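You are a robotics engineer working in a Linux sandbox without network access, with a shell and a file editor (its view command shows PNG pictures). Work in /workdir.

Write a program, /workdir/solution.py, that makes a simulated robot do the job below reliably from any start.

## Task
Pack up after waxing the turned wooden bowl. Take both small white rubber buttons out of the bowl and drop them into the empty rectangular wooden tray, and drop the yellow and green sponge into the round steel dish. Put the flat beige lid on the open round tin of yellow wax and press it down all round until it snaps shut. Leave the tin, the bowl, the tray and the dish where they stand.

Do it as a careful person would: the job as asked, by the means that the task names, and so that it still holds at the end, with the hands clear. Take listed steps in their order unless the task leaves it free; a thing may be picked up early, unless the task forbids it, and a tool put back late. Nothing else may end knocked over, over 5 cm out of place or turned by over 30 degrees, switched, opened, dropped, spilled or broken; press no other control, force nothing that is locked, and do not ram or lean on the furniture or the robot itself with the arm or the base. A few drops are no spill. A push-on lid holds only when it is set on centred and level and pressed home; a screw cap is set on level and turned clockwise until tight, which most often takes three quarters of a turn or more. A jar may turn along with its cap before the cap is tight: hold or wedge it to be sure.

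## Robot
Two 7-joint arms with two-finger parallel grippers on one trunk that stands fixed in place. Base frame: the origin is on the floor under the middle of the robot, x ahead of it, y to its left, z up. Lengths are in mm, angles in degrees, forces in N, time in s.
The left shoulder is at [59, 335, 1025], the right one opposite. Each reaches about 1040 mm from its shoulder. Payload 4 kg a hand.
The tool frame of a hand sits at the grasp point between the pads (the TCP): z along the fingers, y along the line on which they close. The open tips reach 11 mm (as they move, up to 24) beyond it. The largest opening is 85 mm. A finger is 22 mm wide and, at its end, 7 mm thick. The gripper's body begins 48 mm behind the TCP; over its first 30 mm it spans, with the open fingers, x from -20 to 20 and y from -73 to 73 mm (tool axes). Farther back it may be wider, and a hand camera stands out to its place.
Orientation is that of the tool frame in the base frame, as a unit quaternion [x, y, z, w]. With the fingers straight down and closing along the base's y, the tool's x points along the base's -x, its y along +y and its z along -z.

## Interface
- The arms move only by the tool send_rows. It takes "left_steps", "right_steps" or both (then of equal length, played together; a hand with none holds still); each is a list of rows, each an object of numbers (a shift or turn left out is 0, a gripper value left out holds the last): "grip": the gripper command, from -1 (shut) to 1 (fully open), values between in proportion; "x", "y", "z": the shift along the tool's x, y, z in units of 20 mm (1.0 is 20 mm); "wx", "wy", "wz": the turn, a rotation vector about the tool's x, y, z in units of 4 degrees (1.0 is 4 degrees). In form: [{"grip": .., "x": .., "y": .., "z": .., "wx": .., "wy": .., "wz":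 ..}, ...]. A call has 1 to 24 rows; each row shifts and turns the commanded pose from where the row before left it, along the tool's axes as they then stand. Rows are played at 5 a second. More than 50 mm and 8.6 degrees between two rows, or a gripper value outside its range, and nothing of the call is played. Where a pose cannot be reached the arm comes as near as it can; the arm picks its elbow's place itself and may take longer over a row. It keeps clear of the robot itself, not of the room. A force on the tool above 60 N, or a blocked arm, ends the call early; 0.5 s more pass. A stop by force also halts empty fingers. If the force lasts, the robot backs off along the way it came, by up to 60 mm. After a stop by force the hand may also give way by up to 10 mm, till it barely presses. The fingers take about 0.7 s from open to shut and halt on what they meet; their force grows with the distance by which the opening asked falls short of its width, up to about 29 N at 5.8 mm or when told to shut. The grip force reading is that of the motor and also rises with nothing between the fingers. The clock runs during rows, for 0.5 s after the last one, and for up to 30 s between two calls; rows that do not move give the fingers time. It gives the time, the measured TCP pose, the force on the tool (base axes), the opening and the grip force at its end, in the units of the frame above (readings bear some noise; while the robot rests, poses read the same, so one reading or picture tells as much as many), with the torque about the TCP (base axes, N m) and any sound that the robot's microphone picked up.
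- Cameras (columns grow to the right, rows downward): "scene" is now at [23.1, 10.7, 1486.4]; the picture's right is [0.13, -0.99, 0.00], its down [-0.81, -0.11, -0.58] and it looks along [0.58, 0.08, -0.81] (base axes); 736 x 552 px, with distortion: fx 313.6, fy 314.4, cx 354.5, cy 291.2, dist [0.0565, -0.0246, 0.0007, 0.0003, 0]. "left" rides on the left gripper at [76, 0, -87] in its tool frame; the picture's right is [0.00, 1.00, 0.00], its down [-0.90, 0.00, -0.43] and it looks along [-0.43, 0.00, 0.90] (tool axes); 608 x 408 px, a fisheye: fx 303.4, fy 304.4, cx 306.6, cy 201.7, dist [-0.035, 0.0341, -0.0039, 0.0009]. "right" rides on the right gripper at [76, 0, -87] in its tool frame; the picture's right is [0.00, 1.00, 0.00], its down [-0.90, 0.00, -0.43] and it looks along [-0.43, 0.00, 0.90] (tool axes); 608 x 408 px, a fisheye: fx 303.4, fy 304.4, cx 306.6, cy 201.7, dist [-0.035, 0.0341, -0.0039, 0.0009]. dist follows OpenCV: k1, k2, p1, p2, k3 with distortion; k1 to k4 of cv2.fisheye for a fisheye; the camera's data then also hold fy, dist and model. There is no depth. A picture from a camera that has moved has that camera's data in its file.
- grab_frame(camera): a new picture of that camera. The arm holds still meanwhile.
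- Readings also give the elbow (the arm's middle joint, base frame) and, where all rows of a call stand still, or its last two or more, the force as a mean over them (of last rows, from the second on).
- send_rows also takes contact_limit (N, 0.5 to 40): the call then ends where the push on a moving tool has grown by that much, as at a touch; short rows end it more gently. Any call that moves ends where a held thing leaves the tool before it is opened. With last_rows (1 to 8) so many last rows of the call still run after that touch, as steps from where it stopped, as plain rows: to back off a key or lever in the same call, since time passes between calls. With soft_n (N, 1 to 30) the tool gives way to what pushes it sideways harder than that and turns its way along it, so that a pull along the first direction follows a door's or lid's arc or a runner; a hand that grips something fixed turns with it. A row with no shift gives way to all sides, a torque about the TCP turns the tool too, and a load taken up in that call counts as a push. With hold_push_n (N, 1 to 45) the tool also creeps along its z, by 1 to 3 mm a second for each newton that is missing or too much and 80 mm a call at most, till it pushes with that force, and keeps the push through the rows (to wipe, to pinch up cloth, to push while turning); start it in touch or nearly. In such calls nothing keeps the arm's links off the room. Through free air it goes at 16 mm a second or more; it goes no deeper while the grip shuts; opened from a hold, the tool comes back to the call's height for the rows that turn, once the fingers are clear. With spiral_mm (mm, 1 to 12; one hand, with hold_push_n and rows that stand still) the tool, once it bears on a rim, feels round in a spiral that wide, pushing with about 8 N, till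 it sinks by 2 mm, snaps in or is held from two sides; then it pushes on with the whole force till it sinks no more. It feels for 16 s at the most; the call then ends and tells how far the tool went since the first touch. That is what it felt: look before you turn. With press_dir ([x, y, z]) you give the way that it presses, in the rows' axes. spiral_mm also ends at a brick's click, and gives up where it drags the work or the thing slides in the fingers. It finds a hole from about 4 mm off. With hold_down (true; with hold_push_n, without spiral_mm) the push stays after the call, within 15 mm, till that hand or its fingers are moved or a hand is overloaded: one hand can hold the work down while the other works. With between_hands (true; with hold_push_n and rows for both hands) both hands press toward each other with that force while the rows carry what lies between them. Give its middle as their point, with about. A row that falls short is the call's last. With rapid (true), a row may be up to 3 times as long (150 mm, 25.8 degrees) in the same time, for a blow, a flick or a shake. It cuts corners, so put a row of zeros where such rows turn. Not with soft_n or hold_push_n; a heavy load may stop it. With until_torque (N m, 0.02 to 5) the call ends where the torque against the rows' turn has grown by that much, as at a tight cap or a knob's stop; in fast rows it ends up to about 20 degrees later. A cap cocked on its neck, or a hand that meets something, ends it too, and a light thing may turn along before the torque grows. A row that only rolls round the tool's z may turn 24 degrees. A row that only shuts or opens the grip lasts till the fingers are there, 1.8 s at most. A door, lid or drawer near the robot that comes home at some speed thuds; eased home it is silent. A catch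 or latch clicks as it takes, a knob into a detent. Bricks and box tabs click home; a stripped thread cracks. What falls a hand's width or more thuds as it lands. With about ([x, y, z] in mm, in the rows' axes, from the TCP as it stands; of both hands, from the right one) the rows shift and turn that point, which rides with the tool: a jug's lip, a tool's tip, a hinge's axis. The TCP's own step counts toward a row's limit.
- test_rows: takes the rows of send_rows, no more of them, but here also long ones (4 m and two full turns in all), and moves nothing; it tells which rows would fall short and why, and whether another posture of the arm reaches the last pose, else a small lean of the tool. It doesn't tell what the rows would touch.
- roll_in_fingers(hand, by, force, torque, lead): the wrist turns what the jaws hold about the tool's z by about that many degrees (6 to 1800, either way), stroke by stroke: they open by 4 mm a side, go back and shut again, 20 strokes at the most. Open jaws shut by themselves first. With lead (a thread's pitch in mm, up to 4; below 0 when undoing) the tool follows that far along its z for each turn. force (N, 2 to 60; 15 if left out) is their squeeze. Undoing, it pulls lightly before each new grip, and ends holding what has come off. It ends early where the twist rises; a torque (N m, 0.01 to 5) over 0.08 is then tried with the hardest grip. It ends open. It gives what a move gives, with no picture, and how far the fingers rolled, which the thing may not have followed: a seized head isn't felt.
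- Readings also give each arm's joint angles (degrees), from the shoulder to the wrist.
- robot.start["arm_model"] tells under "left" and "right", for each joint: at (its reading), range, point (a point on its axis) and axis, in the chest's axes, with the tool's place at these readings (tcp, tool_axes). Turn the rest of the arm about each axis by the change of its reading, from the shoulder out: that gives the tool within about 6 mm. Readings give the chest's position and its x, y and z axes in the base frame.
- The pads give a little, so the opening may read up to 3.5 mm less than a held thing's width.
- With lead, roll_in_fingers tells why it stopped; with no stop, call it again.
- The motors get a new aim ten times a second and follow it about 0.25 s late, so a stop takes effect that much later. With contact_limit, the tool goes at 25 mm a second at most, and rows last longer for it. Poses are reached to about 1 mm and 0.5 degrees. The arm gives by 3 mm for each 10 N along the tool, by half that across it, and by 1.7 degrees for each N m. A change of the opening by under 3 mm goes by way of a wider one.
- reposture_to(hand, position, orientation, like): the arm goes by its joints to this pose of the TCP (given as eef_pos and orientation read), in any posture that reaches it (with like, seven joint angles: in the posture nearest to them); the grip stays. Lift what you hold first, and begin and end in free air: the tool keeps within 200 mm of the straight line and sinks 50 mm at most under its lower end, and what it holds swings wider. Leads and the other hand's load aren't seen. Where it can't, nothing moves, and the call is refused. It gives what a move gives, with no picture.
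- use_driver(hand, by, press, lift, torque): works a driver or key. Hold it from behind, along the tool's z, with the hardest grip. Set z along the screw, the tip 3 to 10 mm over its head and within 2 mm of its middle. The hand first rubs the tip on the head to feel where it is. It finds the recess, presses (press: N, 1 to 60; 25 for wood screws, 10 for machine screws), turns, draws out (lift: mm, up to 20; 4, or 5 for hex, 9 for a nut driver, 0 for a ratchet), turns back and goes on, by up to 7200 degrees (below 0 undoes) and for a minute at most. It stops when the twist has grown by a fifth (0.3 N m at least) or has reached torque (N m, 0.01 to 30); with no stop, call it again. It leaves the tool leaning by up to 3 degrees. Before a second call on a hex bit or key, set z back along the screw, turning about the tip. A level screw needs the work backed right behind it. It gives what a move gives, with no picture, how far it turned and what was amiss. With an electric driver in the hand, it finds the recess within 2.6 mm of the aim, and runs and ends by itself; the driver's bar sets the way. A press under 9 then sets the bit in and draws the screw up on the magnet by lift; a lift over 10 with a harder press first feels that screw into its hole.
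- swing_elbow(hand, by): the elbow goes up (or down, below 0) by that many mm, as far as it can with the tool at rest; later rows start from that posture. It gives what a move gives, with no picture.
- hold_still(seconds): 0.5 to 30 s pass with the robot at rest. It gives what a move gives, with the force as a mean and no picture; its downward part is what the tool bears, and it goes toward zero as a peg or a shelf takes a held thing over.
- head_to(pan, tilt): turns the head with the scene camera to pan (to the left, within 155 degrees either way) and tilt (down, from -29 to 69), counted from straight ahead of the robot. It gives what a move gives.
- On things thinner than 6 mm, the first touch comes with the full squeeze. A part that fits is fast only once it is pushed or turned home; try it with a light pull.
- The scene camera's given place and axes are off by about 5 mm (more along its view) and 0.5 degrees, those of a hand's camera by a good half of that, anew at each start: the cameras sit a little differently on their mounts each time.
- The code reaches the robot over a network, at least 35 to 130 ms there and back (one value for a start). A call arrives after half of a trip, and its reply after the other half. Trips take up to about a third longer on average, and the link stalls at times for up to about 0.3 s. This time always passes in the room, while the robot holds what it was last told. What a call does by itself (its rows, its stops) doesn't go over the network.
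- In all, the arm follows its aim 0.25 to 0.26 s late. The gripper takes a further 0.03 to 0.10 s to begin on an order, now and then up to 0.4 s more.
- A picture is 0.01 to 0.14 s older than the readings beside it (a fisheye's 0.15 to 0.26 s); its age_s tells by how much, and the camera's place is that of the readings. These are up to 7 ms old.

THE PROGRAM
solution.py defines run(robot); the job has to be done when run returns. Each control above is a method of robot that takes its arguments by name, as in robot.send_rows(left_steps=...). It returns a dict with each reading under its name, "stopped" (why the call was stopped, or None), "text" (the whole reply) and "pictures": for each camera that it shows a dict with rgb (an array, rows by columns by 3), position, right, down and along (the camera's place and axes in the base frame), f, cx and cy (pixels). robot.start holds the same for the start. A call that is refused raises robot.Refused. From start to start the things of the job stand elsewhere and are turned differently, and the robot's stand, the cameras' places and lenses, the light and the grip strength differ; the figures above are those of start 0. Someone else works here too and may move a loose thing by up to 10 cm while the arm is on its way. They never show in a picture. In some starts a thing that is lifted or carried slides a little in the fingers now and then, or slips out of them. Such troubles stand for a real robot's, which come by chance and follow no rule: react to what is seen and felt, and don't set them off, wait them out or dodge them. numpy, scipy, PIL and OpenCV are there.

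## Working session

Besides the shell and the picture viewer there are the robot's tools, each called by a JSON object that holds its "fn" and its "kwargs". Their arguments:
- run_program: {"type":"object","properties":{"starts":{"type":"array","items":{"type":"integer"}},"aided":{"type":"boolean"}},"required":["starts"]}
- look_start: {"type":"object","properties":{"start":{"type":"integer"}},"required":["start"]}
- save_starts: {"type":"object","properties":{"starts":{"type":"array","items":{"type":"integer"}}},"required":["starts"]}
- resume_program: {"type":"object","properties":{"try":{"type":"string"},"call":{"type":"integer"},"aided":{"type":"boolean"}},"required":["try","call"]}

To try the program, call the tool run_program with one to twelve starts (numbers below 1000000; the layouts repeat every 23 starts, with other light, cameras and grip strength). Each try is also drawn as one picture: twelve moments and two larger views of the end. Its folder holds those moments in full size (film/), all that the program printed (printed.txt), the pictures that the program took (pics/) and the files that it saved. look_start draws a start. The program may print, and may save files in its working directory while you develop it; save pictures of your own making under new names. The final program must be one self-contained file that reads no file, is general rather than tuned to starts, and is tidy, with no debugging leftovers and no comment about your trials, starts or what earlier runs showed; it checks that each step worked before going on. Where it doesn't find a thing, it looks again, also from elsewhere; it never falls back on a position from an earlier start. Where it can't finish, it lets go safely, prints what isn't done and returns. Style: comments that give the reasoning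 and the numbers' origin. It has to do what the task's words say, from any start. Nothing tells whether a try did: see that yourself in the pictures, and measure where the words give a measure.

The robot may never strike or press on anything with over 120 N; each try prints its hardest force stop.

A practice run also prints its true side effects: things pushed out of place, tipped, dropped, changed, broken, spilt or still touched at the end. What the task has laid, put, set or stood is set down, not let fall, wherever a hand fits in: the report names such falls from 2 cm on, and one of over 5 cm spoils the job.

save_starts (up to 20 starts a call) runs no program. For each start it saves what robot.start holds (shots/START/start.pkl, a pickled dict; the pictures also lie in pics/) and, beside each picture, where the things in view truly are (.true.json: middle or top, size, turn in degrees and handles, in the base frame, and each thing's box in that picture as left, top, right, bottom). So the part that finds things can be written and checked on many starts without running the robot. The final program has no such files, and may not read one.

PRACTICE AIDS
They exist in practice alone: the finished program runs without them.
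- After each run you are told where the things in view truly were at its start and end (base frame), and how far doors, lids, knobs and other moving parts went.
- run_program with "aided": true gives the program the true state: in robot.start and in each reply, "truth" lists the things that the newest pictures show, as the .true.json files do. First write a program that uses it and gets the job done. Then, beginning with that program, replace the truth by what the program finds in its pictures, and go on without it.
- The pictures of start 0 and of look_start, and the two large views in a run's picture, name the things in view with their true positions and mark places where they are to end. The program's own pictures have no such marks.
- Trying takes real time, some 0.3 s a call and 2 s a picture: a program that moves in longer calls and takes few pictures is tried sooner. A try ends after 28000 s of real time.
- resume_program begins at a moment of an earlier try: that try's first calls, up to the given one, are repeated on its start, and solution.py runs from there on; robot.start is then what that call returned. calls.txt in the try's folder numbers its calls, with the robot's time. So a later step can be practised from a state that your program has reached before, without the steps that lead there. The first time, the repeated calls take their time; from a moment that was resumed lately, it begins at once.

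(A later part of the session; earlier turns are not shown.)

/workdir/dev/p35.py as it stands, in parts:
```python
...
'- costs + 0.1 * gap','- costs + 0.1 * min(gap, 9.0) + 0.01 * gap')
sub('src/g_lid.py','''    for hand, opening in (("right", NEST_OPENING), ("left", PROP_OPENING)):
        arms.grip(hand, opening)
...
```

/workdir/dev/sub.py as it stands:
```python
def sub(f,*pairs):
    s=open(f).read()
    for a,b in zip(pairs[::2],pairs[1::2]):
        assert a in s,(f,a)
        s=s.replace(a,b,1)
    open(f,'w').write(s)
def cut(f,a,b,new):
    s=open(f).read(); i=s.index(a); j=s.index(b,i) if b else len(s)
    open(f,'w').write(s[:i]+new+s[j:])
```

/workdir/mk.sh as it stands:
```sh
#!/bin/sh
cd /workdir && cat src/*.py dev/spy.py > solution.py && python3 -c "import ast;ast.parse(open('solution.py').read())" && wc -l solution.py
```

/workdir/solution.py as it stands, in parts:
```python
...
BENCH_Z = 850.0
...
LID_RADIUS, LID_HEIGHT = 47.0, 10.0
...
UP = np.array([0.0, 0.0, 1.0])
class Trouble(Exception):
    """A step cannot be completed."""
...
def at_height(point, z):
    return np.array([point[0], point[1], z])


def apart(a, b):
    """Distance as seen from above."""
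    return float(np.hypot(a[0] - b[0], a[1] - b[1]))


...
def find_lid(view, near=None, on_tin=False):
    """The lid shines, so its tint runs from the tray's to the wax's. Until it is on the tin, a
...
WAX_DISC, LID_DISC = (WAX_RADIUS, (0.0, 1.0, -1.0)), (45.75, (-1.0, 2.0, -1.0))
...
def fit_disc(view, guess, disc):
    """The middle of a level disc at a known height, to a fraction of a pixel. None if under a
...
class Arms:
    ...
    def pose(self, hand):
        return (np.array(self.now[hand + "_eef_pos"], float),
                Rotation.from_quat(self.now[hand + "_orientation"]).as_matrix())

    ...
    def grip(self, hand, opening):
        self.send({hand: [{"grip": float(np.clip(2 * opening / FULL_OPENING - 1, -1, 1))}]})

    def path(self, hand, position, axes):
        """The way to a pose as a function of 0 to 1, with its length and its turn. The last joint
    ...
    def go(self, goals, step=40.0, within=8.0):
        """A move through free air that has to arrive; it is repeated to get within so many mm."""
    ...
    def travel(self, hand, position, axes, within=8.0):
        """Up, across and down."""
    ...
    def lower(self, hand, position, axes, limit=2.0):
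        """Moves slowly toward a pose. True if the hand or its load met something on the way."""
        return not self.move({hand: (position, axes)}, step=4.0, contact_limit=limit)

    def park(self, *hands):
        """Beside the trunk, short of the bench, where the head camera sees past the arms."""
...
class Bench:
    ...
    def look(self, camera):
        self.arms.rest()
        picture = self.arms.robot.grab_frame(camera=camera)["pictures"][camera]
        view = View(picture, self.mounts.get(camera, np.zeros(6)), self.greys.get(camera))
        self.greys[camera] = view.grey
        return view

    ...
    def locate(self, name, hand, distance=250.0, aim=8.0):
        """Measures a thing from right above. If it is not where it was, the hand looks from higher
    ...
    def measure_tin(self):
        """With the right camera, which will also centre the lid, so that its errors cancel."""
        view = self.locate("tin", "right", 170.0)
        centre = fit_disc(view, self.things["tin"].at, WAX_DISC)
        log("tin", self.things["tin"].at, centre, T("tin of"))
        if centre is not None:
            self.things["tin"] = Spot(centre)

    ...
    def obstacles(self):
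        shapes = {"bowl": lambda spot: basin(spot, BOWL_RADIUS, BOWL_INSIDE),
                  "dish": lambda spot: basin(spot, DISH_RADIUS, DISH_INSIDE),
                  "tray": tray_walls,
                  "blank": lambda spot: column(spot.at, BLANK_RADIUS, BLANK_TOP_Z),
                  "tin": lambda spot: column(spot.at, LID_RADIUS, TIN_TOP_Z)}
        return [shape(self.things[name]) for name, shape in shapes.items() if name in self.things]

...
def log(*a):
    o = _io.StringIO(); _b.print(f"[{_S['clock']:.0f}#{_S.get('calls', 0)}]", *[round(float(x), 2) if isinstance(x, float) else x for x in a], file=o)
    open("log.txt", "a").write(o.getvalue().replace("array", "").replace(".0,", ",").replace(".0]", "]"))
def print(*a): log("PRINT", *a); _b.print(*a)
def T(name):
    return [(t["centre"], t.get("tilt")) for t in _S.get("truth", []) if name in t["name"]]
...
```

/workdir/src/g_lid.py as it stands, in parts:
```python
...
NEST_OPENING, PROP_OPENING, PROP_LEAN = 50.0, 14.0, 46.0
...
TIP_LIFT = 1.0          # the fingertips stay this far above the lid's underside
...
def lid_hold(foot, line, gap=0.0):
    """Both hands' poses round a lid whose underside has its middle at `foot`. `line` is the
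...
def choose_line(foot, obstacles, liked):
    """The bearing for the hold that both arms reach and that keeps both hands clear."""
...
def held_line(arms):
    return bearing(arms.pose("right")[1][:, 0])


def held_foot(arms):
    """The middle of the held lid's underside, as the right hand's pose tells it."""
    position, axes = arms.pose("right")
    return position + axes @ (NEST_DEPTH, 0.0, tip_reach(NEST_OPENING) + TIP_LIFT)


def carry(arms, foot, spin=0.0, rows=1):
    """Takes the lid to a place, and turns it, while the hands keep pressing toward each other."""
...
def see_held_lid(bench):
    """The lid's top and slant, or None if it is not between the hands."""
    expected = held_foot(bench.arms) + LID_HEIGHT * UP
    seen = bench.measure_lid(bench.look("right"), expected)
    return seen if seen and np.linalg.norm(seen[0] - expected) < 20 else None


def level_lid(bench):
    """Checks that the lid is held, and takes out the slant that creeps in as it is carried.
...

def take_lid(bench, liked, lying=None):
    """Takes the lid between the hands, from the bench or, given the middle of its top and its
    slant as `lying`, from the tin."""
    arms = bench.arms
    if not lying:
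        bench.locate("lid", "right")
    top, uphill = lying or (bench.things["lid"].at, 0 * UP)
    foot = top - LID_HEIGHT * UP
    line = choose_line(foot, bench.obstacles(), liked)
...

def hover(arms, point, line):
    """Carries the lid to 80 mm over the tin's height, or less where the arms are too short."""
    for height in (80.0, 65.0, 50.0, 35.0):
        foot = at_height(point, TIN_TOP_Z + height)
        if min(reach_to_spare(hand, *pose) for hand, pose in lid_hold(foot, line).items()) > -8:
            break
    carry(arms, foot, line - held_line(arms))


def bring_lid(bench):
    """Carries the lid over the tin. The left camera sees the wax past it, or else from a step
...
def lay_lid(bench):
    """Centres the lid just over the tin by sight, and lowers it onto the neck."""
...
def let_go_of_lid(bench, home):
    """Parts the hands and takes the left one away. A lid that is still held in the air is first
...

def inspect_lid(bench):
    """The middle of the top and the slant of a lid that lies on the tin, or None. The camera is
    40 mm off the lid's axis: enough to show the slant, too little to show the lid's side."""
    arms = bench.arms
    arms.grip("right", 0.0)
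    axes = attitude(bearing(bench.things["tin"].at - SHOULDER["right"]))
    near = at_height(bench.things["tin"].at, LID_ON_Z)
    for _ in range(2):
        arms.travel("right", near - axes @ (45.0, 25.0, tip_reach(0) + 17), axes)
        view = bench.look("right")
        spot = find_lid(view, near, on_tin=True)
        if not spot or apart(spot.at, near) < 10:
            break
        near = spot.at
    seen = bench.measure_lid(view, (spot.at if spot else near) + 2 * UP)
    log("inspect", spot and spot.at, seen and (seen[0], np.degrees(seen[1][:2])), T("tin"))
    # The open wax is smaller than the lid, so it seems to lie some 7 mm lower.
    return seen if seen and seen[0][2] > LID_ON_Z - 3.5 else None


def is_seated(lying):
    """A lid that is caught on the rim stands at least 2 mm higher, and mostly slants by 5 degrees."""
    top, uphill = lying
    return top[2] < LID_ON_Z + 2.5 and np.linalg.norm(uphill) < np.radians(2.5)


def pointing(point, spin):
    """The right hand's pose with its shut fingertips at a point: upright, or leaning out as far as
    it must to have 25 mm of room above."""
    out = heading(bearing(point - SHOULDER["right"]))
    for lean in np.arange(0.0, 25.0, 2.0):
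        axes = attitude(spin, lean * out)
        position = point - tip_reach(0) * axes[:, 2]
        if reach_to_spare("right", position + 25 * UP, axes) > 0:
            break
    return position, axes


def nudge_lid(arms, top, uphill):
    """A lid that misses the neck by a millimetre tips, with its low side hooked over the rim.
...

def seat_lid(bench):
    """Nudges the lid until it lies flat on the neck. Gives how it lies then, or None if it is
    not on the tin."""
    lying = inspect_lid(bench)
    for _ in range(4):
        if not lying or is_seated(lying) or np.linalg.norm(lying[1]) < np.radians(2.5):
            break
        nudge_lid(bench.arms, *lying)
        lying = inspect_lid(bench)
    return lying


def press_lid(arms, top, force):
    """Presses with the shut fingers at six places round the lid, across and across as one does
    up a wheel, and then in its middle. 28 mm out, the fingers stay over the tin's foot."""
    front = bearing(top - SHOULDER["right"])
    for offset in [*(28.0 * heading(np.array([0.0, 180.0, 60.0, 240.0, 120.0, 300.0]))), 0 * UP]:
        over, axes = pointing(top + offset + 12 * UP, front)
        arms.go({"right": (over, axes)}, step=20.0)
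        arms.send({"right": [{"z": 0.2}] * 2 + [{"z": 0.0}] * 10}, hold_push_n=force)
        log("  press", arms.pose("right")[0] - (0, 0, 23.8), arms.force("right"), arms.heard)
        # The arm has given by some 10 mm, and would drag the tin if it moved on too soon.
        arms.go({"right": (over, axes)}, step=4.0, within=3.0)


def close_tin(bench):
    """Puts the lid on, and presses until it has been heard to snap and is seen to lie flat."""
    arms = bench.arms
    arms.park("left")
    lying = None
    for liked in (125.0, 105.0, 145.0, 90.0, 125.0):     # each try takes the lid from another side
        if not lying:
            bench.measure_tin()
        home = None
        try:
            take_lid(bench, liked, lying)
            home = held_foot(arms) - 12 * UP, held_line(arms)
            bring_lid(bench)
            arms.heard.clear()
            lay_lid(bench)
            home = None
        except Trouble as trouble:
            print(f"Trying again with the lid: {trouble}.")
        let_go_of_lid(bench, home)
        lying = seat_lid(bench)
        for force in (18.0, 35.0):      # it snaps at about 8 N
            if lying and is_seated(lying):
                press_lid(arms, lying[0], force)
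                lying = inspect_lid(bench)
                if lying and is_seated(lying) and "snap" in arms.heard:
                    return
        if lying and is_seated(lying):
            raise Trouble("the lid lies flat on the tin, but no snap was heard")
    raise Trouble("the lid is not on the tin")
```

```bash
cd /workdir && mkdir -p bak && cp -r src bak/src_before_final && python3 - <<'EOF'
import sys; sys.path.insert(0,'dev')
from sub import sub,cut
f='src/g_lid.py'
cut(f,'def take_lid(','def hover(','''def take_lid(bench, liked):
    """Takes the lid up from the bench between the hands."""
    arms = bench.arms
    bench.locate("lid", "right")
    foot = at_height(bench.things["lid"].at, BENCH_Z)
    line = choose_line(foot, bench.obstacles(), liked)
    # The left hand comes down well out, to pass the right hand's camera.
    for hand, opening, gap in (("right", NEST_OPENING, 7.0), ("left", PROP_OPENING, 50.0)):
        arms.grip(hand, opening)
        arms.travel(hand, *lid_hold(foot + 50 * UP, line, gap)[hand])
    view = bench.look("right")
    spot = find_lid(view, foot)
    top = spot and fit_disc(view, spot.at, LID_DISC)
    log("line", line, "lid", foot, top, T("wax tin lid"))
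    if top is None or apart(top, foot) > 12:
        raise Trouble("the lid has moved")
    foot = at_height(top, BENCH_Z)
    arms.go(lid_hold(foot + 16 * UP, line, 6.0), step=15.0, within=1.5)
    poses = lid_hold(foot, line, 1.5)
    for hand, (position, axes) in lid_hold(foot, line, 6.0).items():
        # The lid's side is only 10 mm high, so each hand feels for the bench to find its height.
        if arms.lower(hand, position - 5 * UP, axes):
            if arms.pose(hand)[0][2] > position[2] + 3:
                raise Trouble("something lies beside the lid")
            poses[hand][0][2] = arms.pose(hand)[0][2] + TIP_LIFT
        log(hand, "touch", arms.pose(hand)[0] - position)
    arms.go(poses, step=3.0, within=1.0)
    seen = see_held_lid(bench)
    if seen:
        bench.lid_height_error += seen[0][2] - BENCH_Z - LID_HEIGHT
        log("bias", bench.lid_height_error, np.degrees(seen[1]))
    carry(arms, held_foot(arms), rows=10)
    carry(arms, held_foot(arms) + 12 * UP, rows=4)
    level_lid(bench)


''')
sub(f,'''def inspect_lid(bench):''','''def put_lid_on(bench, liked):
    """One try at taking the lid to the tin. Whatever happens, it ends with empty hands."""
    arms = bench.arms
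    bench.measure_tin()
    home = None
    try:
        take_lid(bench, liked)
        home = held_foot(arms) - 12 * UP, held_line(arms)
        bring_lid(bench)
        arms.heard.clear()
        lay_lid(bench)
        home = None
    except Trouble as trouble:
        print(f"Trying again with the lid: {trouble}.")
    let_go_of_lid(bench, home)


def inspect_lid(bench):''')
cut(f,'def is_seated(','def pointing(','''def is_flat(lying):
    """On the neck the lid reads a slant of 1.5 degrees at most; caught on the rim, 3 or more."""
    return lying is not None and np.linalg.norm(lying[1]) < np.radians(2.4)


''')
cut(f,'def seat_lid(','def press_lid(','''def seat_lid(bench):
    """Nudges the lid until it lies flat on the neck; from 20 mm off, that takes four pushes. Gives
    how it lies then, or None if it is not on the tin."""
    lying = inspect_lid(bench)
    for _ in range(6):
        if lying is None or is_flat(lying):
            break
        nudge_lid(bench.arms, *lying)
        lying = inspect_lid(bench)
    if lying is not None and not is_flat(lying):
        raise Trouble("the lid is caught on the rim")
    return lying


''')
cut(f,'def close_tin(','','''def close_tin(bench):
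    """Puts the lid on, and presses until it has been heard to snap and is seen to lie flat."""
    arms = bench.arms
    arms.park("left")
    lying = None
    for liked in (125.0, 105.0, 145.0, 90.0, 125.0):     # each try takes the lid from another side
        if lying is None:
            put_lid_on(bench, liked)
        lying = seat_lid(bench)
        for force in (18.0, 35.0):      # it snaps at about 8 N
            if is_flat(lying):
                press_lid(arms, lying[0], force)
                lying = inspect_lid(bench)
                if is_flat(lying) and "snap" in arms.heard:
                    return
        if is_flat(lying):
            raise Trouble("the lid lies flat on the tin, but no snap was heard")
    raise Trouble("the lid is not on the tin")
''')
EOF
grep -n "is_seated" src/*.py; ./mk.sh
cat > mkfinal.py <<'EOF'
import glob, re, ast
text = "".join(open(f).read() for f in sorted(glob.glob("/workdir/src/*.py")))
lines = [l for l in text.split("\n") if not re.match(r"\s*log\(", l) and ".dbg" not in l]
text = "\n".join(lines)
tree = ast.parse(text)
# unused names
loads = {n.id for n in ast.walk(tree) if isinstance(n, ast.Name) and isinstance(n.ctx, ast.Load)} | {n.attr for n in ast.walk(tree) if isinstance(n, ast.Attribute) and isinstance(n.ctx, ast.Load)}
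import builtins
defined = set(dir(builtins))
for n in ast.walk(tree):
    if isinstance(n, (ast.FunctionDef, ast.ClassDef)):
        defined.add(n.name)
        if n.name not in loads and not n.name.startswith("__"): print("unused def", n.name)
    elif isinstance(n, ast.Name) and isinstance(n.ctx, ast.Store):
        defined.add(n.id)
        if n.id not in loads and n.id != "_": print("unused name", n.id, n.lineno)
    elif isinstance(n, ast.arg): defined.add(n.arg)
    elif isinstance(n, ast.alias):
        defined.add(n.asname or n.name)
        if (n.asname or n.name) not in loads: print("unused import", n.name)
    elif isinstance(n, ast.ExceptHandler) and n.name: defined.add(n.name)
for n in ast.walk(tree):
    if isinstance(n, ast.Name) and n.id not in defined: print("UNDEFINED", n.id, n.lineno)
    if isinstance(n, ast.FunctionDef):
        ld = {m.id for m in ast.walk(n) if isinstance(m, ast.Name) and isinstance(m.ctx, ast.Load)}
        for m in ast.walk(n):
            if isinstance(m, ast.Name) and isinstance(m.ctx, ast.Store) and m.id not in ld and m.id != "_": print("unused local", n.name, m.id)
            if isinstance(m, ast.arg) and m.arg not in ld and m.arg != "self": print("unused arg", n.name, m.arg)
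for i, l in enumerate(lines, 1):
    if len(l) > 120: print("long", i, len(l))
open("/workdir/solution.py", "w").write(text)
print(len(lines), "lines")
EOF
python3 mkfinal.py; grep -nE "truth|trial|start[0-9 ]|debug|pickle|open\(" solution.py; ./mk.sh
```

```text
1453 solution.py
unused def run
1394 lines
549:        front0, front1 = bearing(start - SHOULDER[hand]), bearing(position - SHOULDER[hand])
554:            return start + t * (position - start), attitude(spin0 + t * (spin1 - spin0), lean0 + t * (lean1 - lean0))
1304:    arms.go({"right": (start + 24 * UP, axes)}, step=20.0, within=2.0)
1306:        arms.go({"right": (start + (6 + push) * way, axes)}, step=2.0)
1307:        arms.go({"right": (start + 2 * way, axes)}, step=4.0)
1308:    arms.go({"right": (start + 2 * way + 24 * UP, axes)}, step=12.0)
1453 solution.py
```

```bash
cd /workdir && python3 - <<'EOF'
import sys; sys.path.insert(0,'dev')
from sub import sub,cut
sub('src/g_lid.py','''    """Nudges the lid until it lies flat on the neck; from 20 mm off, that takes four pushes. Gives
    how it lies then, or None if it is not on the tin."""''','''    """Nudges the lid until it lies flat on the neck. Gives how it lies then, or None if it is
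    not on the tin."""''')
EOF
./mk.sh
```

```text
1453 solution.py
```

{"fn": "run_program", "kwargs": {"starts": [100,101,102,103,104,105,106,107]}}

```text
start 100: the program ran to its end; ended at 350 s after 247 calls; force stops 0; side effects: none; picture: runs/038_start100/film.png
truly, at the start (base frame, mm): tin of beeswax polish middle [654.0, -157.0, 927.0], turned 162.0 degrees; rubber gripping button middle [728.0, 130.0, 874.0], turned -90.0 degrees; button tray middle [559.0, 380.0, 863.0], turned 70.0 degrees; rubber gripping button middle [772.0, 130.0, 874.0], turned -90.0 degrees; waxing sponge middle [750.0, 82.0, 870.0]; steel parts dish middle [812.0, -211.0, 873.0], turned -95.0 degrees; cherry bowl blank middle [630.0, -150.0, 882.0], turned -90.0 degrees; wax tin lid middle [580.0, -340.0, 855.0], turned -90.0 degrees; turned cherry bowl middle [750.0, 100.0, 882.0], turned -90.0 degrees; tool drawer middle [679.0, 50.0, 719.0], slid to 0.0 (shut 0.0, open 330.0)
truly, at the end (base frame, mm): tin of beeswax polish middle [651.0, -158.0, 927.0], turned 162.0 degrees; rubber gripping button middle [550.0, 350.0, 872.0], turned -21.0 degrees; button tray middle [559.0, 380.0, 863.0], turned 70.0 degrees; rubber gripping button middle [571.0, 410.0, 872.0], turned 3.0 degrees; waxing sponge middle [810.0, -211.0, 867.0]; steel parts dish middle [812.0, -211.0, 873.0], turned -95.0 degrees; drilled plywood strip middle [600.0, -600.0, 858.0], turned -90.0 degrees
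truly, parts that move: tool drawer slides from 0 (shut) to 330 (open) mm: 0 at the start, 0 to 0 on the way, 0 at the end; third plywood jaw slides from 0 (shut) to 18 (open) mm: 0 at the start, 0 to 0 on the way, 0 at the end; fourth plywood jaw slides from 0 (shut) to 18 (open) mm: -0 at the start, -0 to -0 on the way, -0 at the end; press ram slides from 0 (shut) to 29 (open) mm: 0 at the start, 0 to 0 on the way, 0 at the end; second plywood jaw slides from 0 (shut) to 18 (open) mm: 0 at the start, 0 to 0 on the way, 0 at the end; first plywood jaw slides from 0 (shut) to 18 (open) mm: 0 at the start, 0 to 0 on the way, 0 at the end; fixings drawer slides from 0 (shut) to 330 (open) mm: 0 at the start, 0 to 0 on the way, 0 at the end; slotted anvil plate turns from 0 (shut) to 270 (open) degrees: 0 at the start, 0 to 0 on the way, 0 at the end

start 101: the program ran to its end; ended at 378 s after 253 calls; force stops 0; side effects: none; picture: runs/038_start101/film.png
truly, at the start (base frame, mm): tin of beeswax polish middle [596.0, -142.0, 927.0], turned 62.0 degrees; rubber gripping button middle [678.0, 130.0, 874.0], turned -90.0 degrees; button tray middle [607.0, 406.0, 863.0], turned 96.0 degrees; rubber gripping button middle [722.0, 130.0, 874.0], turned -90.0 degrees; waxing sponge middle [700.0, 82.0, 870.0]; steel parts dish middle [765.0, -149.0, 873.0], turned 165.0 degrees; turned cherry bowl middle [700.0, 100.0, 882.0], turned -90.0 degrees; cherry bowl blank middle [580.0, -150.0, 882.0], turned -90.0 degrees; drilled plywood strip middle [550.0, -600.0, 858.0], turned -90.0 degrees; tool drawer middle [629.0, 50.0, 719.0], slid to 0.0 (shut 0.0, open 330.0); wax tin lid middle [530.0, -340.0, 855.0], turned -90.0 degrees
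truly, at the end (base frame, mm): tin of beeswax polish middle [598.0, -141.0, 927.0], turned 61.0 degrees; rubber gripping button middle [610.0, 377.0, 872.0], turned -17.0 degrees; button tray middle [608.0, 406.0, 863.0], turned 96.0 degrees; rubber gripping button middle [603.0, 438.0, 872.0], turned -143.0 degrees; waxing sponge middle [765.0, -150.0, 867.0]; steel parts dish middle [765.0, -149.0, 873.0], turned 165.0 degrees; drilled plywood strip middle [550.0, -600.0, 858.0], turned -90.0 degrees
truly, parts that move: tool drawer slides from 0 (shut) to 330 (open) mm: 0 at the start, 0 to 0 on the way, 0 at the end; third plywood jaw slides from 0 (shut) to 18 (open) mm: 0 at the start, 0 to 0 on the way, 0 at the end; fourth plywood jaw slides from 0 (shut) to 18 (open) mm: -0 at the start, -0 to -0 on the way, -0 at the end; press ram slides from 0 (shut) to 29 (open) mm: 0 at the start, 0 to 0 on the way, 0 at the end; second plywood jaw slides from 0 (shut) to 18 (open) mm: 0 at the start, 0 to 0 on the way, 0 at the end; first plywood jaw slides from 0 (shut) to 18 (open) mm: 0 at the start, 0 to 0 on the way, 0 at the end; fixings drawer slides from 0 (shut) to 330 (open) mm: 0 at the start, 0 to 0 on the way, 0 at the end; drill table slides from 0 (shut) to 32 (open) mm: 0 at the start, 0 to 0 on the way, 0 at the end

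start 102: the program ran to its end; ended at 383 s after 254 calls; force stops 0; side effects: none; picture: runs/038_start102/film.png
truly, at the start (base frame, mm): tin of beeswax polish middle [675.0, -82.0, 927.0], turned -27.0 degrees; rubber gripping button middle [778.0, 180.0, 874.0], turned -90.0 degrees; button tray middle [603.0, 400.0, 863.0], turned 83.0 degrees; rubber gripping button middle [822.0, 180.0, 874.0], turned -90.0 degrees; waxing sponge middle [800.0, 132.0, 870.0]; steel parts dish middle [882.0, -151.0, 873.0], turned 179.0 degrees; cherry bowl blank middle [680.0, -100.0, 882.0], turned -90.0 degrees
truly, at the end (base frame, mm): tin of beeswax polish middle [667.0, -83.0, 927.0], turned -27.0 degrees; rubber gripping button middle [597.0, 371.0, 872.0], turned -12.0 degrees; button tray middle [604.0, 400.0, 863.0], turned 83.0 degrees; rubber gripping button middle [588.0, 423.0, 864.0], turned 98.0 degrees; waxing sponge middle [879.0, -147.0, 867.0]; steel parts dish middle [882.0, -151.0, 873.0], turned 179.0 degrees; drilled plywood strip middle [650.0, -550.0, 858.0], turned -90.0 degrees
truly, parts that move: tool drawer slides from 0 (shut) to 330 (open) mm: 0 at the start, 0 to 0 on the way, 0 at the end; third plywood jaw slides from 0 (shut) to 18 (open) mm: 0 at the start, 0 to 0 on the way, 0 at the end; fourth plywood jaw slides from 0 (shut) to 18 (open) mm: -0 at the start, -0 to -0 on the way, -0 at the end; second plywood jaw slides from 0 (shut) to 18 (open) mm: 0 at the start, 0 to 0 on the way, 0 at the end; first plywood jaw slides from 0 (shut) to 18 (open) mm: 0 at the start, 0 to 0 on the way, 0 at the end; fixings drawer slides from 0 (shut) to 330 (open) mm: 0 at the start, 0 to 0 on the way,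 0 at the end; press ram slides from 0 (shut) to 29 (open) mm: 0 at the start, 0 to 0 on the way, 0 at the end; finishing drawer slides from 0 (shut) to 330 (open) mm: 0 at the start, 0 to 0 on the way, 0 at the end

start 103: the program ran to its end; ended at 362 s after 240 calls; force stops 0; side effects: none; picture: runs/038_start103/film.png
truly, at the start (base frame, mm): tin of beeswax polish middle [611.0, -138.0, 927.0], turned 85.0 degrees; rubber gripping button middle [728.0, 130.0, 874.0], turned -90.0 degrees; button tray middle [596.0, 416.0, 863.0], turned 106.0 degrees; rubber gripping button middle [772.0, 130.0, 874.0], turned -90.0 degrees; waxing sponge middle [750.0, 82.0, 870.0]; steel parts dish middle [812.0, -180.0, 873.0], turned 84.0 degrees; cherry bowl blank middle [630.0, -150.0, 882.0], turned -90.0 degrees
truly, at the end (base frame, mm): tin of beeswax polish middle [606.0, -139.0, 927.0], turned 85.0 degrees; rubber gripping button middle [605.0, 388.0, 872.0], turned 3.0 degrees; button tray middle [596.0, 416.0, 863.0], turned 106.0 degrees; rubber gripping button middle [589.0, 449.0, 872.0], turned 7.0 degrees; waxing sponge middle [813.0, -182.0, 867.0]; steel parts dish middle [812.0, -180.0, 873.0], turned 84.0 degrees; drilled plywood strip middle [600.0, -600.0, 858.0], turned -90.0 degrees
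truly, parts that move: tool drawer slides from 0 (shut) to 330 (open) mm: 0 at the start, 0 to 0 on the way, 0 at the end; third plywood jaw slides from 0 (shut) to 18 (open) mm: 0 at the start, 0 to 0 on the way, 0 at the end; fourth plywood jaw slides from 0 (shut) to 18 (open) mm: -0 at the start, -0 to -0 on the way, -0 at the end; second plywood jaw slides from 0 (shut) to 18 (open) mm: 0 at the start, 0 to 0 on the way, 0 at the end; first plywood jaw slides from 0 (shut) to 18 (open) mm: 0 at the start, 0 to 0 on the way, 0 at the end; fixings drawer slides from 0 (shut) to 330 (open) mm: 0 at the start, 0 to 0 on the way, 0 at the end; drill table slides from 0 (shut) to 32 (open) mm: 0 at the start, 0 to 0 on the way, 0 at the end; drill stop button slides from 0 (shut) to 3 (open) mm: -0 at the start, -0 to -0 on the way, -0 at the end

start 104: the program ran to its end; ended at 367 s after 245 calls; force stops 0; side effects: none; picture: runs/038_start104/film.png
truly, at the start (base frame, mm): tin of beeswax polish middle [634.0, -201.0, 927.0], turned -138.0 degrees; rubber gripping button middle [728.0, 80.0, 874.0], turned -90.0 degrees; button tray middle [616.0, 362.0, 863.0], turned -82.0 degrees; rubber gripping button middle [772.0, 80.0, 874.0], turned -90.0 degrees; waxing sponge middle [750.0, 32.0, 870.0]; steel parts dish middle [836.0, -154.0, 873.0], turned -1.0 degrees; cherry bowl blank middle [630.0, -200.0, 882.0], turned -90.0 degrees; wax tin lid middle [580.0, -390.0, 855.0], turned -90.0 degrees
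truly, at the end (base frame, mm): tin of beeswax polish middle [632.0, -201.0, 927.0], turned -137.0 degrees; rubber gripping button middle [618.0, 332.0, 872.0], turned -16.0 degrees; button tray middle [617.0, 362.0, 863.0], turned -82.0 degrees; rubber gripping button middle [609.0, 392.0, 872.0], turned 5.0 degrees; waxing sponge middle [835.0, -153.0, 867.0]; steel parts dish middle [836.0, -154.0, 873.0], turned -1.0 degrees; drilled plywood strip middle [600.0, -650.0, 858.0], turned -90.0 degrees
truly, parts that move: tool drawer slides from 0 (shut) to 330 (open) mm: 0 at the start, 0 to 0 on the way, 0 at the end; third plywood jaw slides from 0 (shut) to 18 (open) mm: 0 at the start, 0 to 0 on the way, 0 at the end; fourth plywood jaw slides from 0 (shut) to 18 (open) mm: -0 at the start, -0 to -0 on the way, -0 at the end; press ram slides from 0 (shut) to 29 (open) mm: 0 at the start, 0 to 0 on the way, 0 at the end; second plywood jaw slides from 0 (shut) to 18 (open) mm: 0 at the start, 0 to 0 on the way, 0 at the end; fixings drawer slides from 0 (shut) to 330 (open) mm: 0 at the start, 0 to 0 on the way, 0 at the end; drill stop button slides from 0 (shut) to 3 (open) mm: -0 at the start, -0 to -0 on the way, -0 at the end; drill table slides from 0 (shut) to 32 (open) mm: 0 at the start, 0 to 0 on the way, 0 at the end

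start 105: the program ran to its end; ended at 355 s after 234 calls; force stops 0; side effects: none; picture: runs/038_start105/film.png
truly, at the start (base frame, mm): tin of beeswax polish middle [555.0, -150.0, 927.0], turned -90.0 degrees; rubber gripping button middle [678.0, 130.0, 874.0], turned -90.0 degrees; button tray middle [627.0, 354.0, 863.0], turned -104.0 degrees; rubber gripping button middle [722.0, 130.0, 874.0], turned -90.0 degrees; waxing sponge middle [700.0, 82.0, 870.0]; steel parts dish middle [780.0, -170.0, 873.0], turned -90.0 degrees; cherry bowl blank middle [580.0, -150.0, 882.0], turned -90.0 degrees; wax tin lid middle [530.0, -340.0, 855.0], turned -90.0 degrees
truly, at the end (base frame, mm): tin of beeswax polish middle [553.0, -149.0, 927.0], turned -90.0 degrees; rubber gripping button middle [619.0, 326.0, 872.0], turned -3.0 degrees; button tray middle [627.0, 354.0, 863.0], turned -104.0 degrees; rubber gripping button middle [634.0, 383.0, 872.0], turned 12.0 degrees; waxing sponge middle [780.0, -166.0, 867.0]; steel parts dish middle [780.0, -170.0, 873.0], turned -90.0 degrees; drilled plywood strip middle [550.0, -600.0, 858.0], turned -90.0 degrees
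truly, parts that move: tool drawer slides from 0 (shut) to 330 (open) mm: 0 at the start, 0 to 0 on the way, 0 at the end; third plywood jaw slides from 0 (shut) to 18 (open) mm: 0 at the start, 0 to 0 on the way, 0 at the end; fourth plywood jaw slides from 0 (shut) to 18 (open) mm: -0 at the start, -0 to -0 on the way, -0 at the end; second plywood jaw slides from 0 (shut) to 18 (open) mm: 0 at the start, 0 to 0 on the way, 0 at the end; first plywood jaw slides from 0 (shut) to 18 (open) mm: 0 at the start, 0 to 0 on the way, 0 at the end; fixings drawer slides from 0 (shut) to 330 (open) mm: 0 at the start, 0 to 0 on the way, 0 at the end; drill stop button slides from 0 (shut) to 3 (open) mm: -0 at the start, -0 to -0 on the way, -0 at the end; drill table slides from 0 (shut) to 32 (open) mm: 0 at the start, 0 to 0 on the way, 0 at the end

start 106: the program ran to its end; ended at 422 s after 283 calls; force stops 0; side effects: none; picture: runs/038_start106/film.png
truly, at the start (base frame, mm): tin of beeswax polish middle [702.0, -111.0, 927.0], turned -176.0 degrees; rubber gripping button middle [778.0, 180.0, 874.0], turned -90.0 degrees; button tray middle [584.0, 462.0, 863.0], turned 78.0 degrees; rubber gripping button middle [822.0, 180.0, 874.0], turned -90.0 degrees; waxing sponge middle [800.0, 132.0, 870.0]; steel parts dish middle [887.0, -175.0, 873.0], turned -2.0 degrees; cherry bowl blank middle [680.0, -100.0, 882.0], turned -90.0 degrees; turned cherry bowl middle [800.0, 150.0, 882.0], turned -90.0 degrees
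truly, at the end (base frame, mm): tin of beeswax polish middle [698.0, -110.0, 927.0], turned -175.0 degrees; rubber gripping button middle [576.0, 429.0, 872.0], turned -7.0 degrees; button tray middle [584.0, 462.0, 863.0], turned 78.0 degrees; rubber gripping button middle [575.0, 479.0, 864.0], turned 78.0 degrees; waxing sponge middle [887.0, -176.0, 867.0]; steel parts dish middle [887.0, -175.0, 873.0], turned -2.0 degrees; drilled plywood strip middle [650.0, -550.0, 858.0], turned -90.0 degrees
truly, parts that move: tool drawer slides from 0 (shut) to 330 (open) mm: 0 at the start, 0 to 0 on the way, 0 at the end; press ram slides from 0 (shut) to 29 (open) mm: 0 at the start, 0 to 0 on the way, 0 at the end; fourth plywood jaw slides from 0 (shut) to 18 (open) mm: -0 at the start, -0 to -0 on the way, -0 at the end; third plywood jaw slides from 0 (shut) to 18 (open) mm: 0 at the start, 0 to 0 on the way, 0 at the end; second plywood jaw slides from 0 (shut) to 18 (open) mm: 0 at the start, 0 to 0 on the way, 0 at the end; first plywood jaw slides from 0 (shut) to 18 (open) mm: 0 at the start, 0 to 0 on the way, 0 at the end; fixings drawer slides from 0 (shut) to 330 (open) mm: 0 at the start, 0 to 0 on the way, 0 at the end; drill table slides from 0 (shut) to 32 (open) mm: 0 at the start, 0 to 0 on the way, 0 at the end

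start 107: the program ran to its end; ended at 344 s after 239 calls; force stops 0; side effects: none; picture: runs/038_start107/film.png
truly, at the start (base frame, mm): tin of beeswax polish middle [643.0, -189.0, 927.0], turned -22.0 degrees; rubber gripping button middle [728.0, 80.0, 874.0], turned -90.0 degrees; button tray middle [556.0, 371.0, 863.0], turned 45.0 degrees; rubber gripping button middle [772.0, 80.0, 874.0], turned -90.0 degrees; waxing sponge middle [750.0, 32.0, 870.0]; steel parts dish middle [823.0, -231.0, 873.0], turned 14.0 degrees; cherry bowl blank middle [630.0, -200.0, 882.0], turned -90.0 degrees; wax tin lid middle [580.0, -390.0, 855.0], turned -90.0 degrees
truly, at the end (base frame, mm): tin of beeswax polish middle [644.0, -187.0, 927.0], turned -21.0 degrees; rubber gripping button middle [534.0, 349.0, 872.0], turned -12.0 degrees; button tray middle [556.0, 371.0, 863.0], turned 45.0 degrees; rubber gripping button middle [576.0, 395.0, 872.0], turned 6.0 degrees; waxing sponge middle [827.0, -233.0, 867.0]; steel parts dish middle [823.0, -231.0, 873.0], turned 14.0 degrees; drilled plywood strip middle [600.0, -650.0, 858.0], turned -90.0 degrees
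truly, parts that move: tool drawer slides from 0 (shut) to 330 (open) mm: 0 at the start, 0 to 0 on the way, 0 at the end; third plywood jaw slides from 0 (shut) to 18 (open) mm: 0 at the start, 0 to 0 on the way, 0 at the end; fourth plywood jaw slides from 0 (shut) to 18 (open) mm: -0 at the start, -0 to -0 on the way, -0 at the end; press ram slides from 0 (shut) to 29 (open) mm: 0 at the start, 0 to 0 on the way, 0 at the end; second plywood jaw slides from 0 (shut) to 18 (open) mm: 0 at the start, 0 to 0 on the way, 0 at the end; first plywood jaw slides from 0 (shut) to 18 (open) mm: 0 at the start, 0 to 0 on the way, 0 at the end; fixings drawer slides from 0 (shut) to 330 (open) mm: 0 at the start, 0 to 0 on the way, 0 at the end; slotted anvil plate turns from 0 (shut) to 270 (open) degrees: 0 at the start, 0 to 0 on the way, 0 at the end
```

```bash
cd /workdir; grep -E "PRINT|STOP|NOTE|inspect|REFUSED|MOVED" runs/038*/log.txt | sed 's/.log.txt//' | cut -c10-190
```

```text
start100:[292#211] inspect [ 653.4 -155.4  942. ] (([ 651.1, -155.9,  942.5]), ([-0.2, -0.1])) []
start100:[296#213] NOTE 213 heard: snap
start100:[345#245] inspect [ 653.4 -157.4  942. ] (([ 650.3, -158.2,  941.2]), ([-0.4, -0.5])) []
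start101:[305#206] inspect [ 593.5 -143.   942. ] (([ 592.1, -141.3,  945.7]), ([ 4.6, -1.7])) []
start101:[318#217] inspect [ 597.5 -141.   942. ] (([ 596.7, -142.7,  942.2]), ([-0.1, -0.4])) []
start101:[323#219] NOTE 219 heard: snap
start101:[372#251] inspect [ 599.5 -141.   942. ] (([ 597.7, -142.2,  940.9]), ([-0. , -0.4])) []
start102:[305#209] STOP 209 stopped in row 4 (right hand): the held thing left the tool; the commanded pose is now the measured one
start102:[321#218] inspect [673.7 -79.3 942. ] (([673.8, -79.9, 942.7]), ([-0.3, -0.4])) []
start102:[326#220] NOTE 220 heard: snap
start102:[377#252] inspect [667.7 -81.3 942. ] (([667.8, -82.3, 940.9]), ([-0.5, -1.1])) []
start103:[302#204] inspect [ 612.1 -138.9  942. ] (([ 610.9, -137.9,  942.4]), ([-0.2,  0. ])) []
start103:[306#206] NOTE 206 heard: snap
start103:[356#238] inspect [ 608.1 -138.9  942. ] (([ 607.4, -140.2,  941.1]), ([-0. , -0.4])) []
start104:[306#209] inspect [ 631.2 -198.8  942. ] (([ 631.5, -199.5,  942.5]), ([-0.3, -0.3])) []
start104:[311#211] NOTE 211 heard: snap
start104:[361#243] inspect [ 631.2 -200.8  942. ] (([ 631.6, -200.3,  941.4]), ([-0.2, -0.3])) []
start105:[296#198] inspect [ 555.4 -149.2  942. ] (([ 554.5, -148.9,  942.4]), ([-0.1, -0.8])) []
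start105:[301#200] NOTE 200 heard: snap
start105:[350#232] inspect [ 555.4 -149.2  942. ] (([ 553.8, -148.5,  941.5]), ([ 0. , -0.5])) []
start106:[294#194] REFUSED left [ 330.   620.4 1130.2] [ 565.3 -200.5 1050. ] 2 it found no way there; nothing moved
start106:[361#244] inspect [ 699.2 -109.5  942. ] (([ 698.1, -109.8,  942.7]), ([ 0.1, -0.5])) []
start106:[366#246] NOTE 246 heard: snap
start106:[416#280] inspect [ 699.2 -109.5  942. ] (([ 696.3, -109.5,  941.5]), ([ 0.3, -0.5])) []
start107:[286#203] inspect [ 643.1 -188.5  942. ] (([ 641. , -188.6,  942.6]), ([ 0. , -0.2])) []
start107:[290#205] NOTE 205 heard: snap
start107:[338#237] inspect [ 645.1 -188.5  942. ] (([ 643.5, -188.3,  941.5]), ([-0.1, -0. ])) []
```

View /workdir/runs/038_start102/film.png

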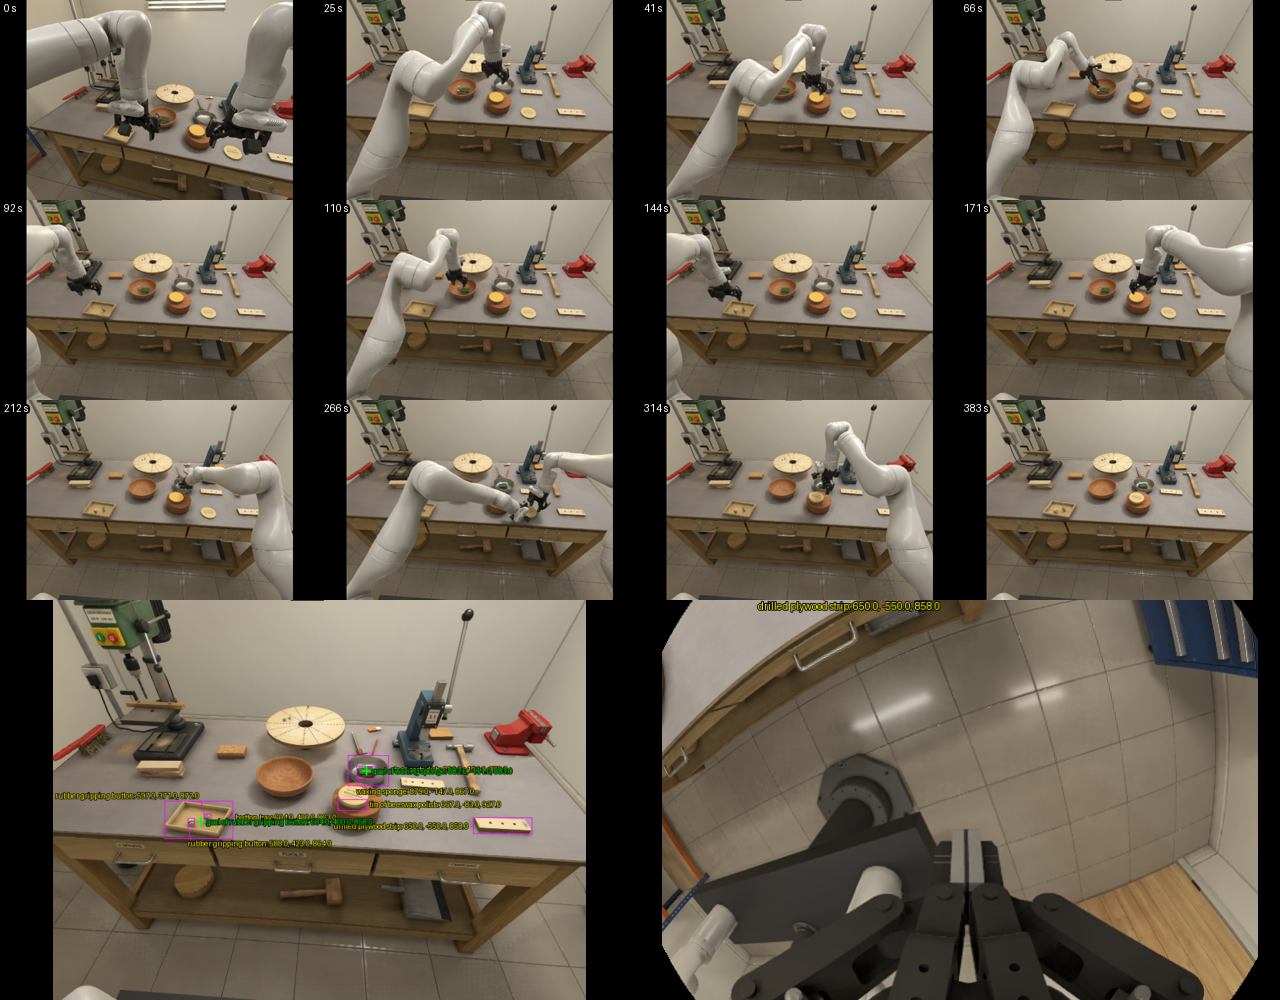

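```bash
cd /workdir && tail -32 runs/038_start102/log.txt | cut -c1-150; sed -n 200,216p runs/038_start102/calls.txt | cut -c1-200; echo; tail -32 runs/038_start106/log.txt | cut -c1-150; sed -n 188,215p runs/038_start106/calls.txt | cut -c1-140
```

```text
[199#126] gripped 28.8 4.3 [-1.1  0.2  3.3]
[212#134] set [-1.   1.2  5.1] (12.668786832831389, ([43.9,  9.9,  0. ])) 28.4 2.9
[224#144] there 1 [] []
[230#148] tin [675.6 -81.1 939. ] [675.7 -81.3 939. ] []
[250#160] line 125.0 lid [ 630. -290.  850.] [ 631.  -289.4  860. ] []
[256#163] left touch [-0.5  0.4 -1.6]
[258#164] right touch [ 0.3 -0.7 -0.8]
[260#167] bias -2.16 [0.2 0.4 0. ]
[265#171]   held [ 631.  -289.5  870.8] [ 3.4 -3.5] sag 7.32 [] [ 37.  51. -13.  78.  -2.   8. 105.] [ -6.  47. -12.  66.  11.  68. 118.]
[268#174]   held [ 631.6 -289.8  874.4] [-1.1  1.4] sag -2.63 [] [ 37.  50. -13.  77.  -2.   9. 105.] [ -6.  47. -12.  66.  11.  68. 118.]
[270#177]   held [ 631.5 -289.7  873.3] [-0.   0.2] sag -0.3 [] [ 36.  50. -13.  78.  -2.   8. 105.] [ -6.  47. -12.  66.  11.  68. 118.]
[276#180]   held [ 632.4 -290.6 1028.6] [-0.3  0.6] sag -1.09 [] [ 37.  40. -12.  66.   0.  30. 101.] [ -5.  43. -13.  45.  10.  92. 120.]
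[282#183] wax [675.7 -81.3 939. ] None [674.1 -82.2 939. ] []
[284#185]   held [675.6 -81.7 984.3] [ 0.8 -2.4] sag 3.79 [] [ -8.  49. -47.  72.  -3.  41. 147.] [ 16.  57.  -9.  24.   9. 100.  85.]
[286#188]   held [675.9 -81.9 985.5] [-0.  -0.1] sag 0.2 [] [ -8.  49. -47.  72.  -3.  41. 147.] [ 16.  57.  -9.  24.   9. 100.  85.]
[289#191]   held [676.6 -82.4 956.7] [-0.8  1.3] sag -2.27 [] [ -8.  51. -48.  74.  -3.  38. 149.] [16. 56. -9. 31.  8. 94. 84.]
[291#194]   held [676.3 -82.1 955.5] [-0.3 -0.8] sag 1.05 [] [ -8.  51. -48.  74.  -3.  37. 149.] [16. 56. -9. 31.  8. 94. 84.]
[294#197]   held [675.  -80.4 951.1] [ 0.1 -0.8] sag 1.22 [] [ -8.  52. -48.  75.  -2.  37. 149.] [16. 56. -9. 32.  8. 93. 84.]
[296#200]   held [676.  -81.8 950.7] [-0.1 -0.6] sag 0.86 [] [ -8.  52. -48.  75.  -2.  37. 149.] [16. 56. -9. 32.  8. 93. 84.]
[298#203]   held [676.4 -81.6 950.9] [-0.8 -0.3] sag 0.13 [] [ -8.  52. -48.  74.  -2.  37. 149.] [16. 56. -9. 32.  8. 93. 84.]
[301#206]   held [674.9 -81.2 951. ] [-0.5 -0.4] sag 0.38 [] [ -8.  52. -48.  75.  -2.  37. 149.] [16. 56. -9. 32.  8. 93. 84.]
[305#209] STOP 209 stopped in row 4 (right hand): the held thing left the tool; the commanded pose is now the measured one
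[321#218] inspect [673.7 -79.3 942. ] (([673.8, -79.9, 942.7]), ([-0.3, -0.4])) []
[326#220] NOTE 220 heard: snap
[326#220]   press [704.8 -81.6 941.4] [-5.5 -2.3 16.7] {'snap', 'heard'}
[333#224]   press [645.6 -78.6 940.9] [-2.8 -0.4 17.5] {'snap', 'heard'}
[341#228]   press [687.2 -55.3 941.6] [-3.7 -2.7 17.4] {'snap', 'heard'}
[348#232]   press [ 661.  -103.4  940.9] [-3.8 -1.9 17.1] {'snap', 'heard'}
[355#236]   press [661.1 -54.8 941.1] [-3.1 -2.  17. ] {'snap', 'heard'}
[362#240]   press [ 688.4 -103.4  941.3] [-2.7 -1.4 18.6] {'snap', 'heard'}
[369#244]   press [674. -79. 941.] [-3.2 -2.2 17.6] {'snap', 'heard'}
[377#252] inspect [667.7 -81.3 942. ] (([667.8, -82.3, 940.9]), ([-0.5, -1.1])) []
200 296.1 s grab_frame
201 297.3 s send_rows
202 298.4 s hold_still
203 298.5 s grab_frame
204 299.6 s send_rows
205 300.7 s hold_still
206 300.9 s grab_frame
207 302.0 s send_rows
208 303.4 s send_rows
209 305.0 s send_rows
210 306.3 s send_rows
211 307.3 s send_rows
212 314.2 s reposture_to
213 315.7 s send_rows
214 316.5 s send_rows
215 319.4 s send_rows
216 320.2 s send_rows

[205#131] there 2 [] []
[235#151] mount right [-0.8 -1.4  4.3  0.1  0.   0.5] [ 701.1 -111.4  939. ] 0.15 []
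[243#159] plan [791.9 132.2 887.3] (2.2660379582106107, ([40. ,  1.6,  0. ])) 66.0 [799.5 132.5 883. ] (54, 40, 26.0) [] []
[253#164] at [-0.8 -1.7 -0.8] [-0.9  0.7  1.3]
[254#165] gripped 29.3 6.2 [-1.1  0.8  4.7]
[269#173] set [ 1.4 -0.5  7. ] (11.042571934360629, ([39.3,  7.7,  0. ])) 28.7 3.9
[279#183] there 1 [] []
[283#187] tin [ 701.1 -111.4  939. ] [ 701.2 -111.5  939. ] []
[294#194] REFUSED left [ 330.   620.4 1130.2] [ 565.3 -200.5 1050. ] 2 it found no way there; nothing moved
[304#200] line 125.0 lid [ 628. -290.  850.] [ 629.4 -290.4  860. ] []
[307#202] left touch [-0.2  0.  -1.4]
[309#203] right touch [-0.2  0.5 -0.8]
[312#207] bias -1.61 [0.1 0.5 0. ]
[318#211]   held [ 629.  -290.4  870.4] [ 3.2 -4.4] sag 8.25 [] [ 37.  51. -13.  78.  -1.   8. 105.] [ -7.  48. -14.  65.  12.  68. 117.]
[320#214]   held [ 629.3 -290.9  875. ] [-0.6  1.2] sag -2.0 [] [ 37.  50. -13.  78.  -1.   9. 105.] [ -7.  48. -14.  65.  12.  68. 117.]
[322#217]   held [ 629.4 -290.6  874.2] [-0.5  0.1] sag -0.55 [] [ 37.  50. -13.  78.  -1.   8. 105.] [ -7.  48. -14.  65.  12.  68. 117.]
[328#220]   held [ 629.  -290.8 1027.6] [-0.3  0.8] sag -1.32 [] [ 37.  40. -13.  66.   0.  29. 101.] [ -6.  43. -16.  45.  11.  92. 119.]
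[334#223] wax [ 701.2 -111.5  939. ] None [ 702.5 -112.1  939. ] []
[335#225]   held [ 697.1 -113.   998.7] [0.5 0.9] sag -1.43 [] [  5.  65. -46.  28.  -2.  78. 162.] [ 14.  56.  -8.  23.   7. 102.  68.]
[338#228]   held [ 701.7 -113.2  955.1] [0.5 1.2] sag -1.84 [] [  4.  67. -46.  33.  -2.  73. 164.] [13. 56. -8. 32.  7. 93. 68.]
[340#231]   held [ 700.7 -111.1  951. ] [0.4 1. ] sag -1.5 [] [  4.  67. -46.  34.  -2.  72. 165.] [13. 56. -8. 32.  7. 92. 68.]
[342#234]   held [ 700.9 -111.1  951.1] [0.4 0.9] sag -1.36 [] [  4.  67. -46.  33.  -2.  73. 165.] [13. 56. -8. 32.  7. 92. 68.]
[361#244] inspect [ 699.2 -109.5  942. ] (([ 698.1, -109.8,  942.7]), ([ 0.1, -0.5])) []
[366#246] NOTE 246 heard: snap
[366#246]   press [ 725.5 -110.   941.9] [-4.1 -1.3 17.6] {'snap', 'heard'}
[373#251]   press [ 669.9 -109.5  940.6] [-3.4 -1.5 16.5] {'snap', 'heard'}
[380#255]   press [712.5 -85.2 942. ] [-3.7 -2.4 17.8] {'snap', 'heard'}
[388#260]   press [ 684.5 -133.7  941. ] [-4.4 -1.3 17.4] {'snap', 'heard'}
[395#264]   press [684.5 -85.7 941.2] [-4.5 -1.3 17.7] {'snap', 'heard'}
[402#268]   press [ 712.1 -134.   941.6] [-4.  -0.5 16.6] {'snap', 'heard'}
[409#272]   press [ 698.5 -110.2  941.2] [-5.2 -1.5 17.8] {'snap', 'heard'}
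[416#280] inspect [ 699.2 -109.5  942. ] (([ 696.3, -109.5,  941.5]), ([ 0.3, -0.5])) []
188 285.0 s send_rows
189 286.1 s hold_still
190 286.2 s grab_frame
191 287.7 s send_rows
192 291.7 s send_rows
193 292.7 s send_rows
194 294.1 s send_rows
195 297.1 s reposture_to
196 300.4 s reposture_to
197 301.4 s send_rows
198 302.4 s send_rows
199 303.5 s hold_still
200 303.6 s grab_frame
201 305.1 s send_rows
202 307.2 s send_rows
203 309.2 s send_rows
204 310.3 s send_rows
205 311.1 s send_rows
206 312.2 s hold_still
207 312.3 s grab_frame
208 315.0 s send_rows
209 316.4 s send_rows
210 317.5 s hold_still
211 317.6 s grab_frame
212 318.9 s send_rows
213 320.0 s hold_still
214 320.1 s grab_frame
215 321.3 s send_rows
```

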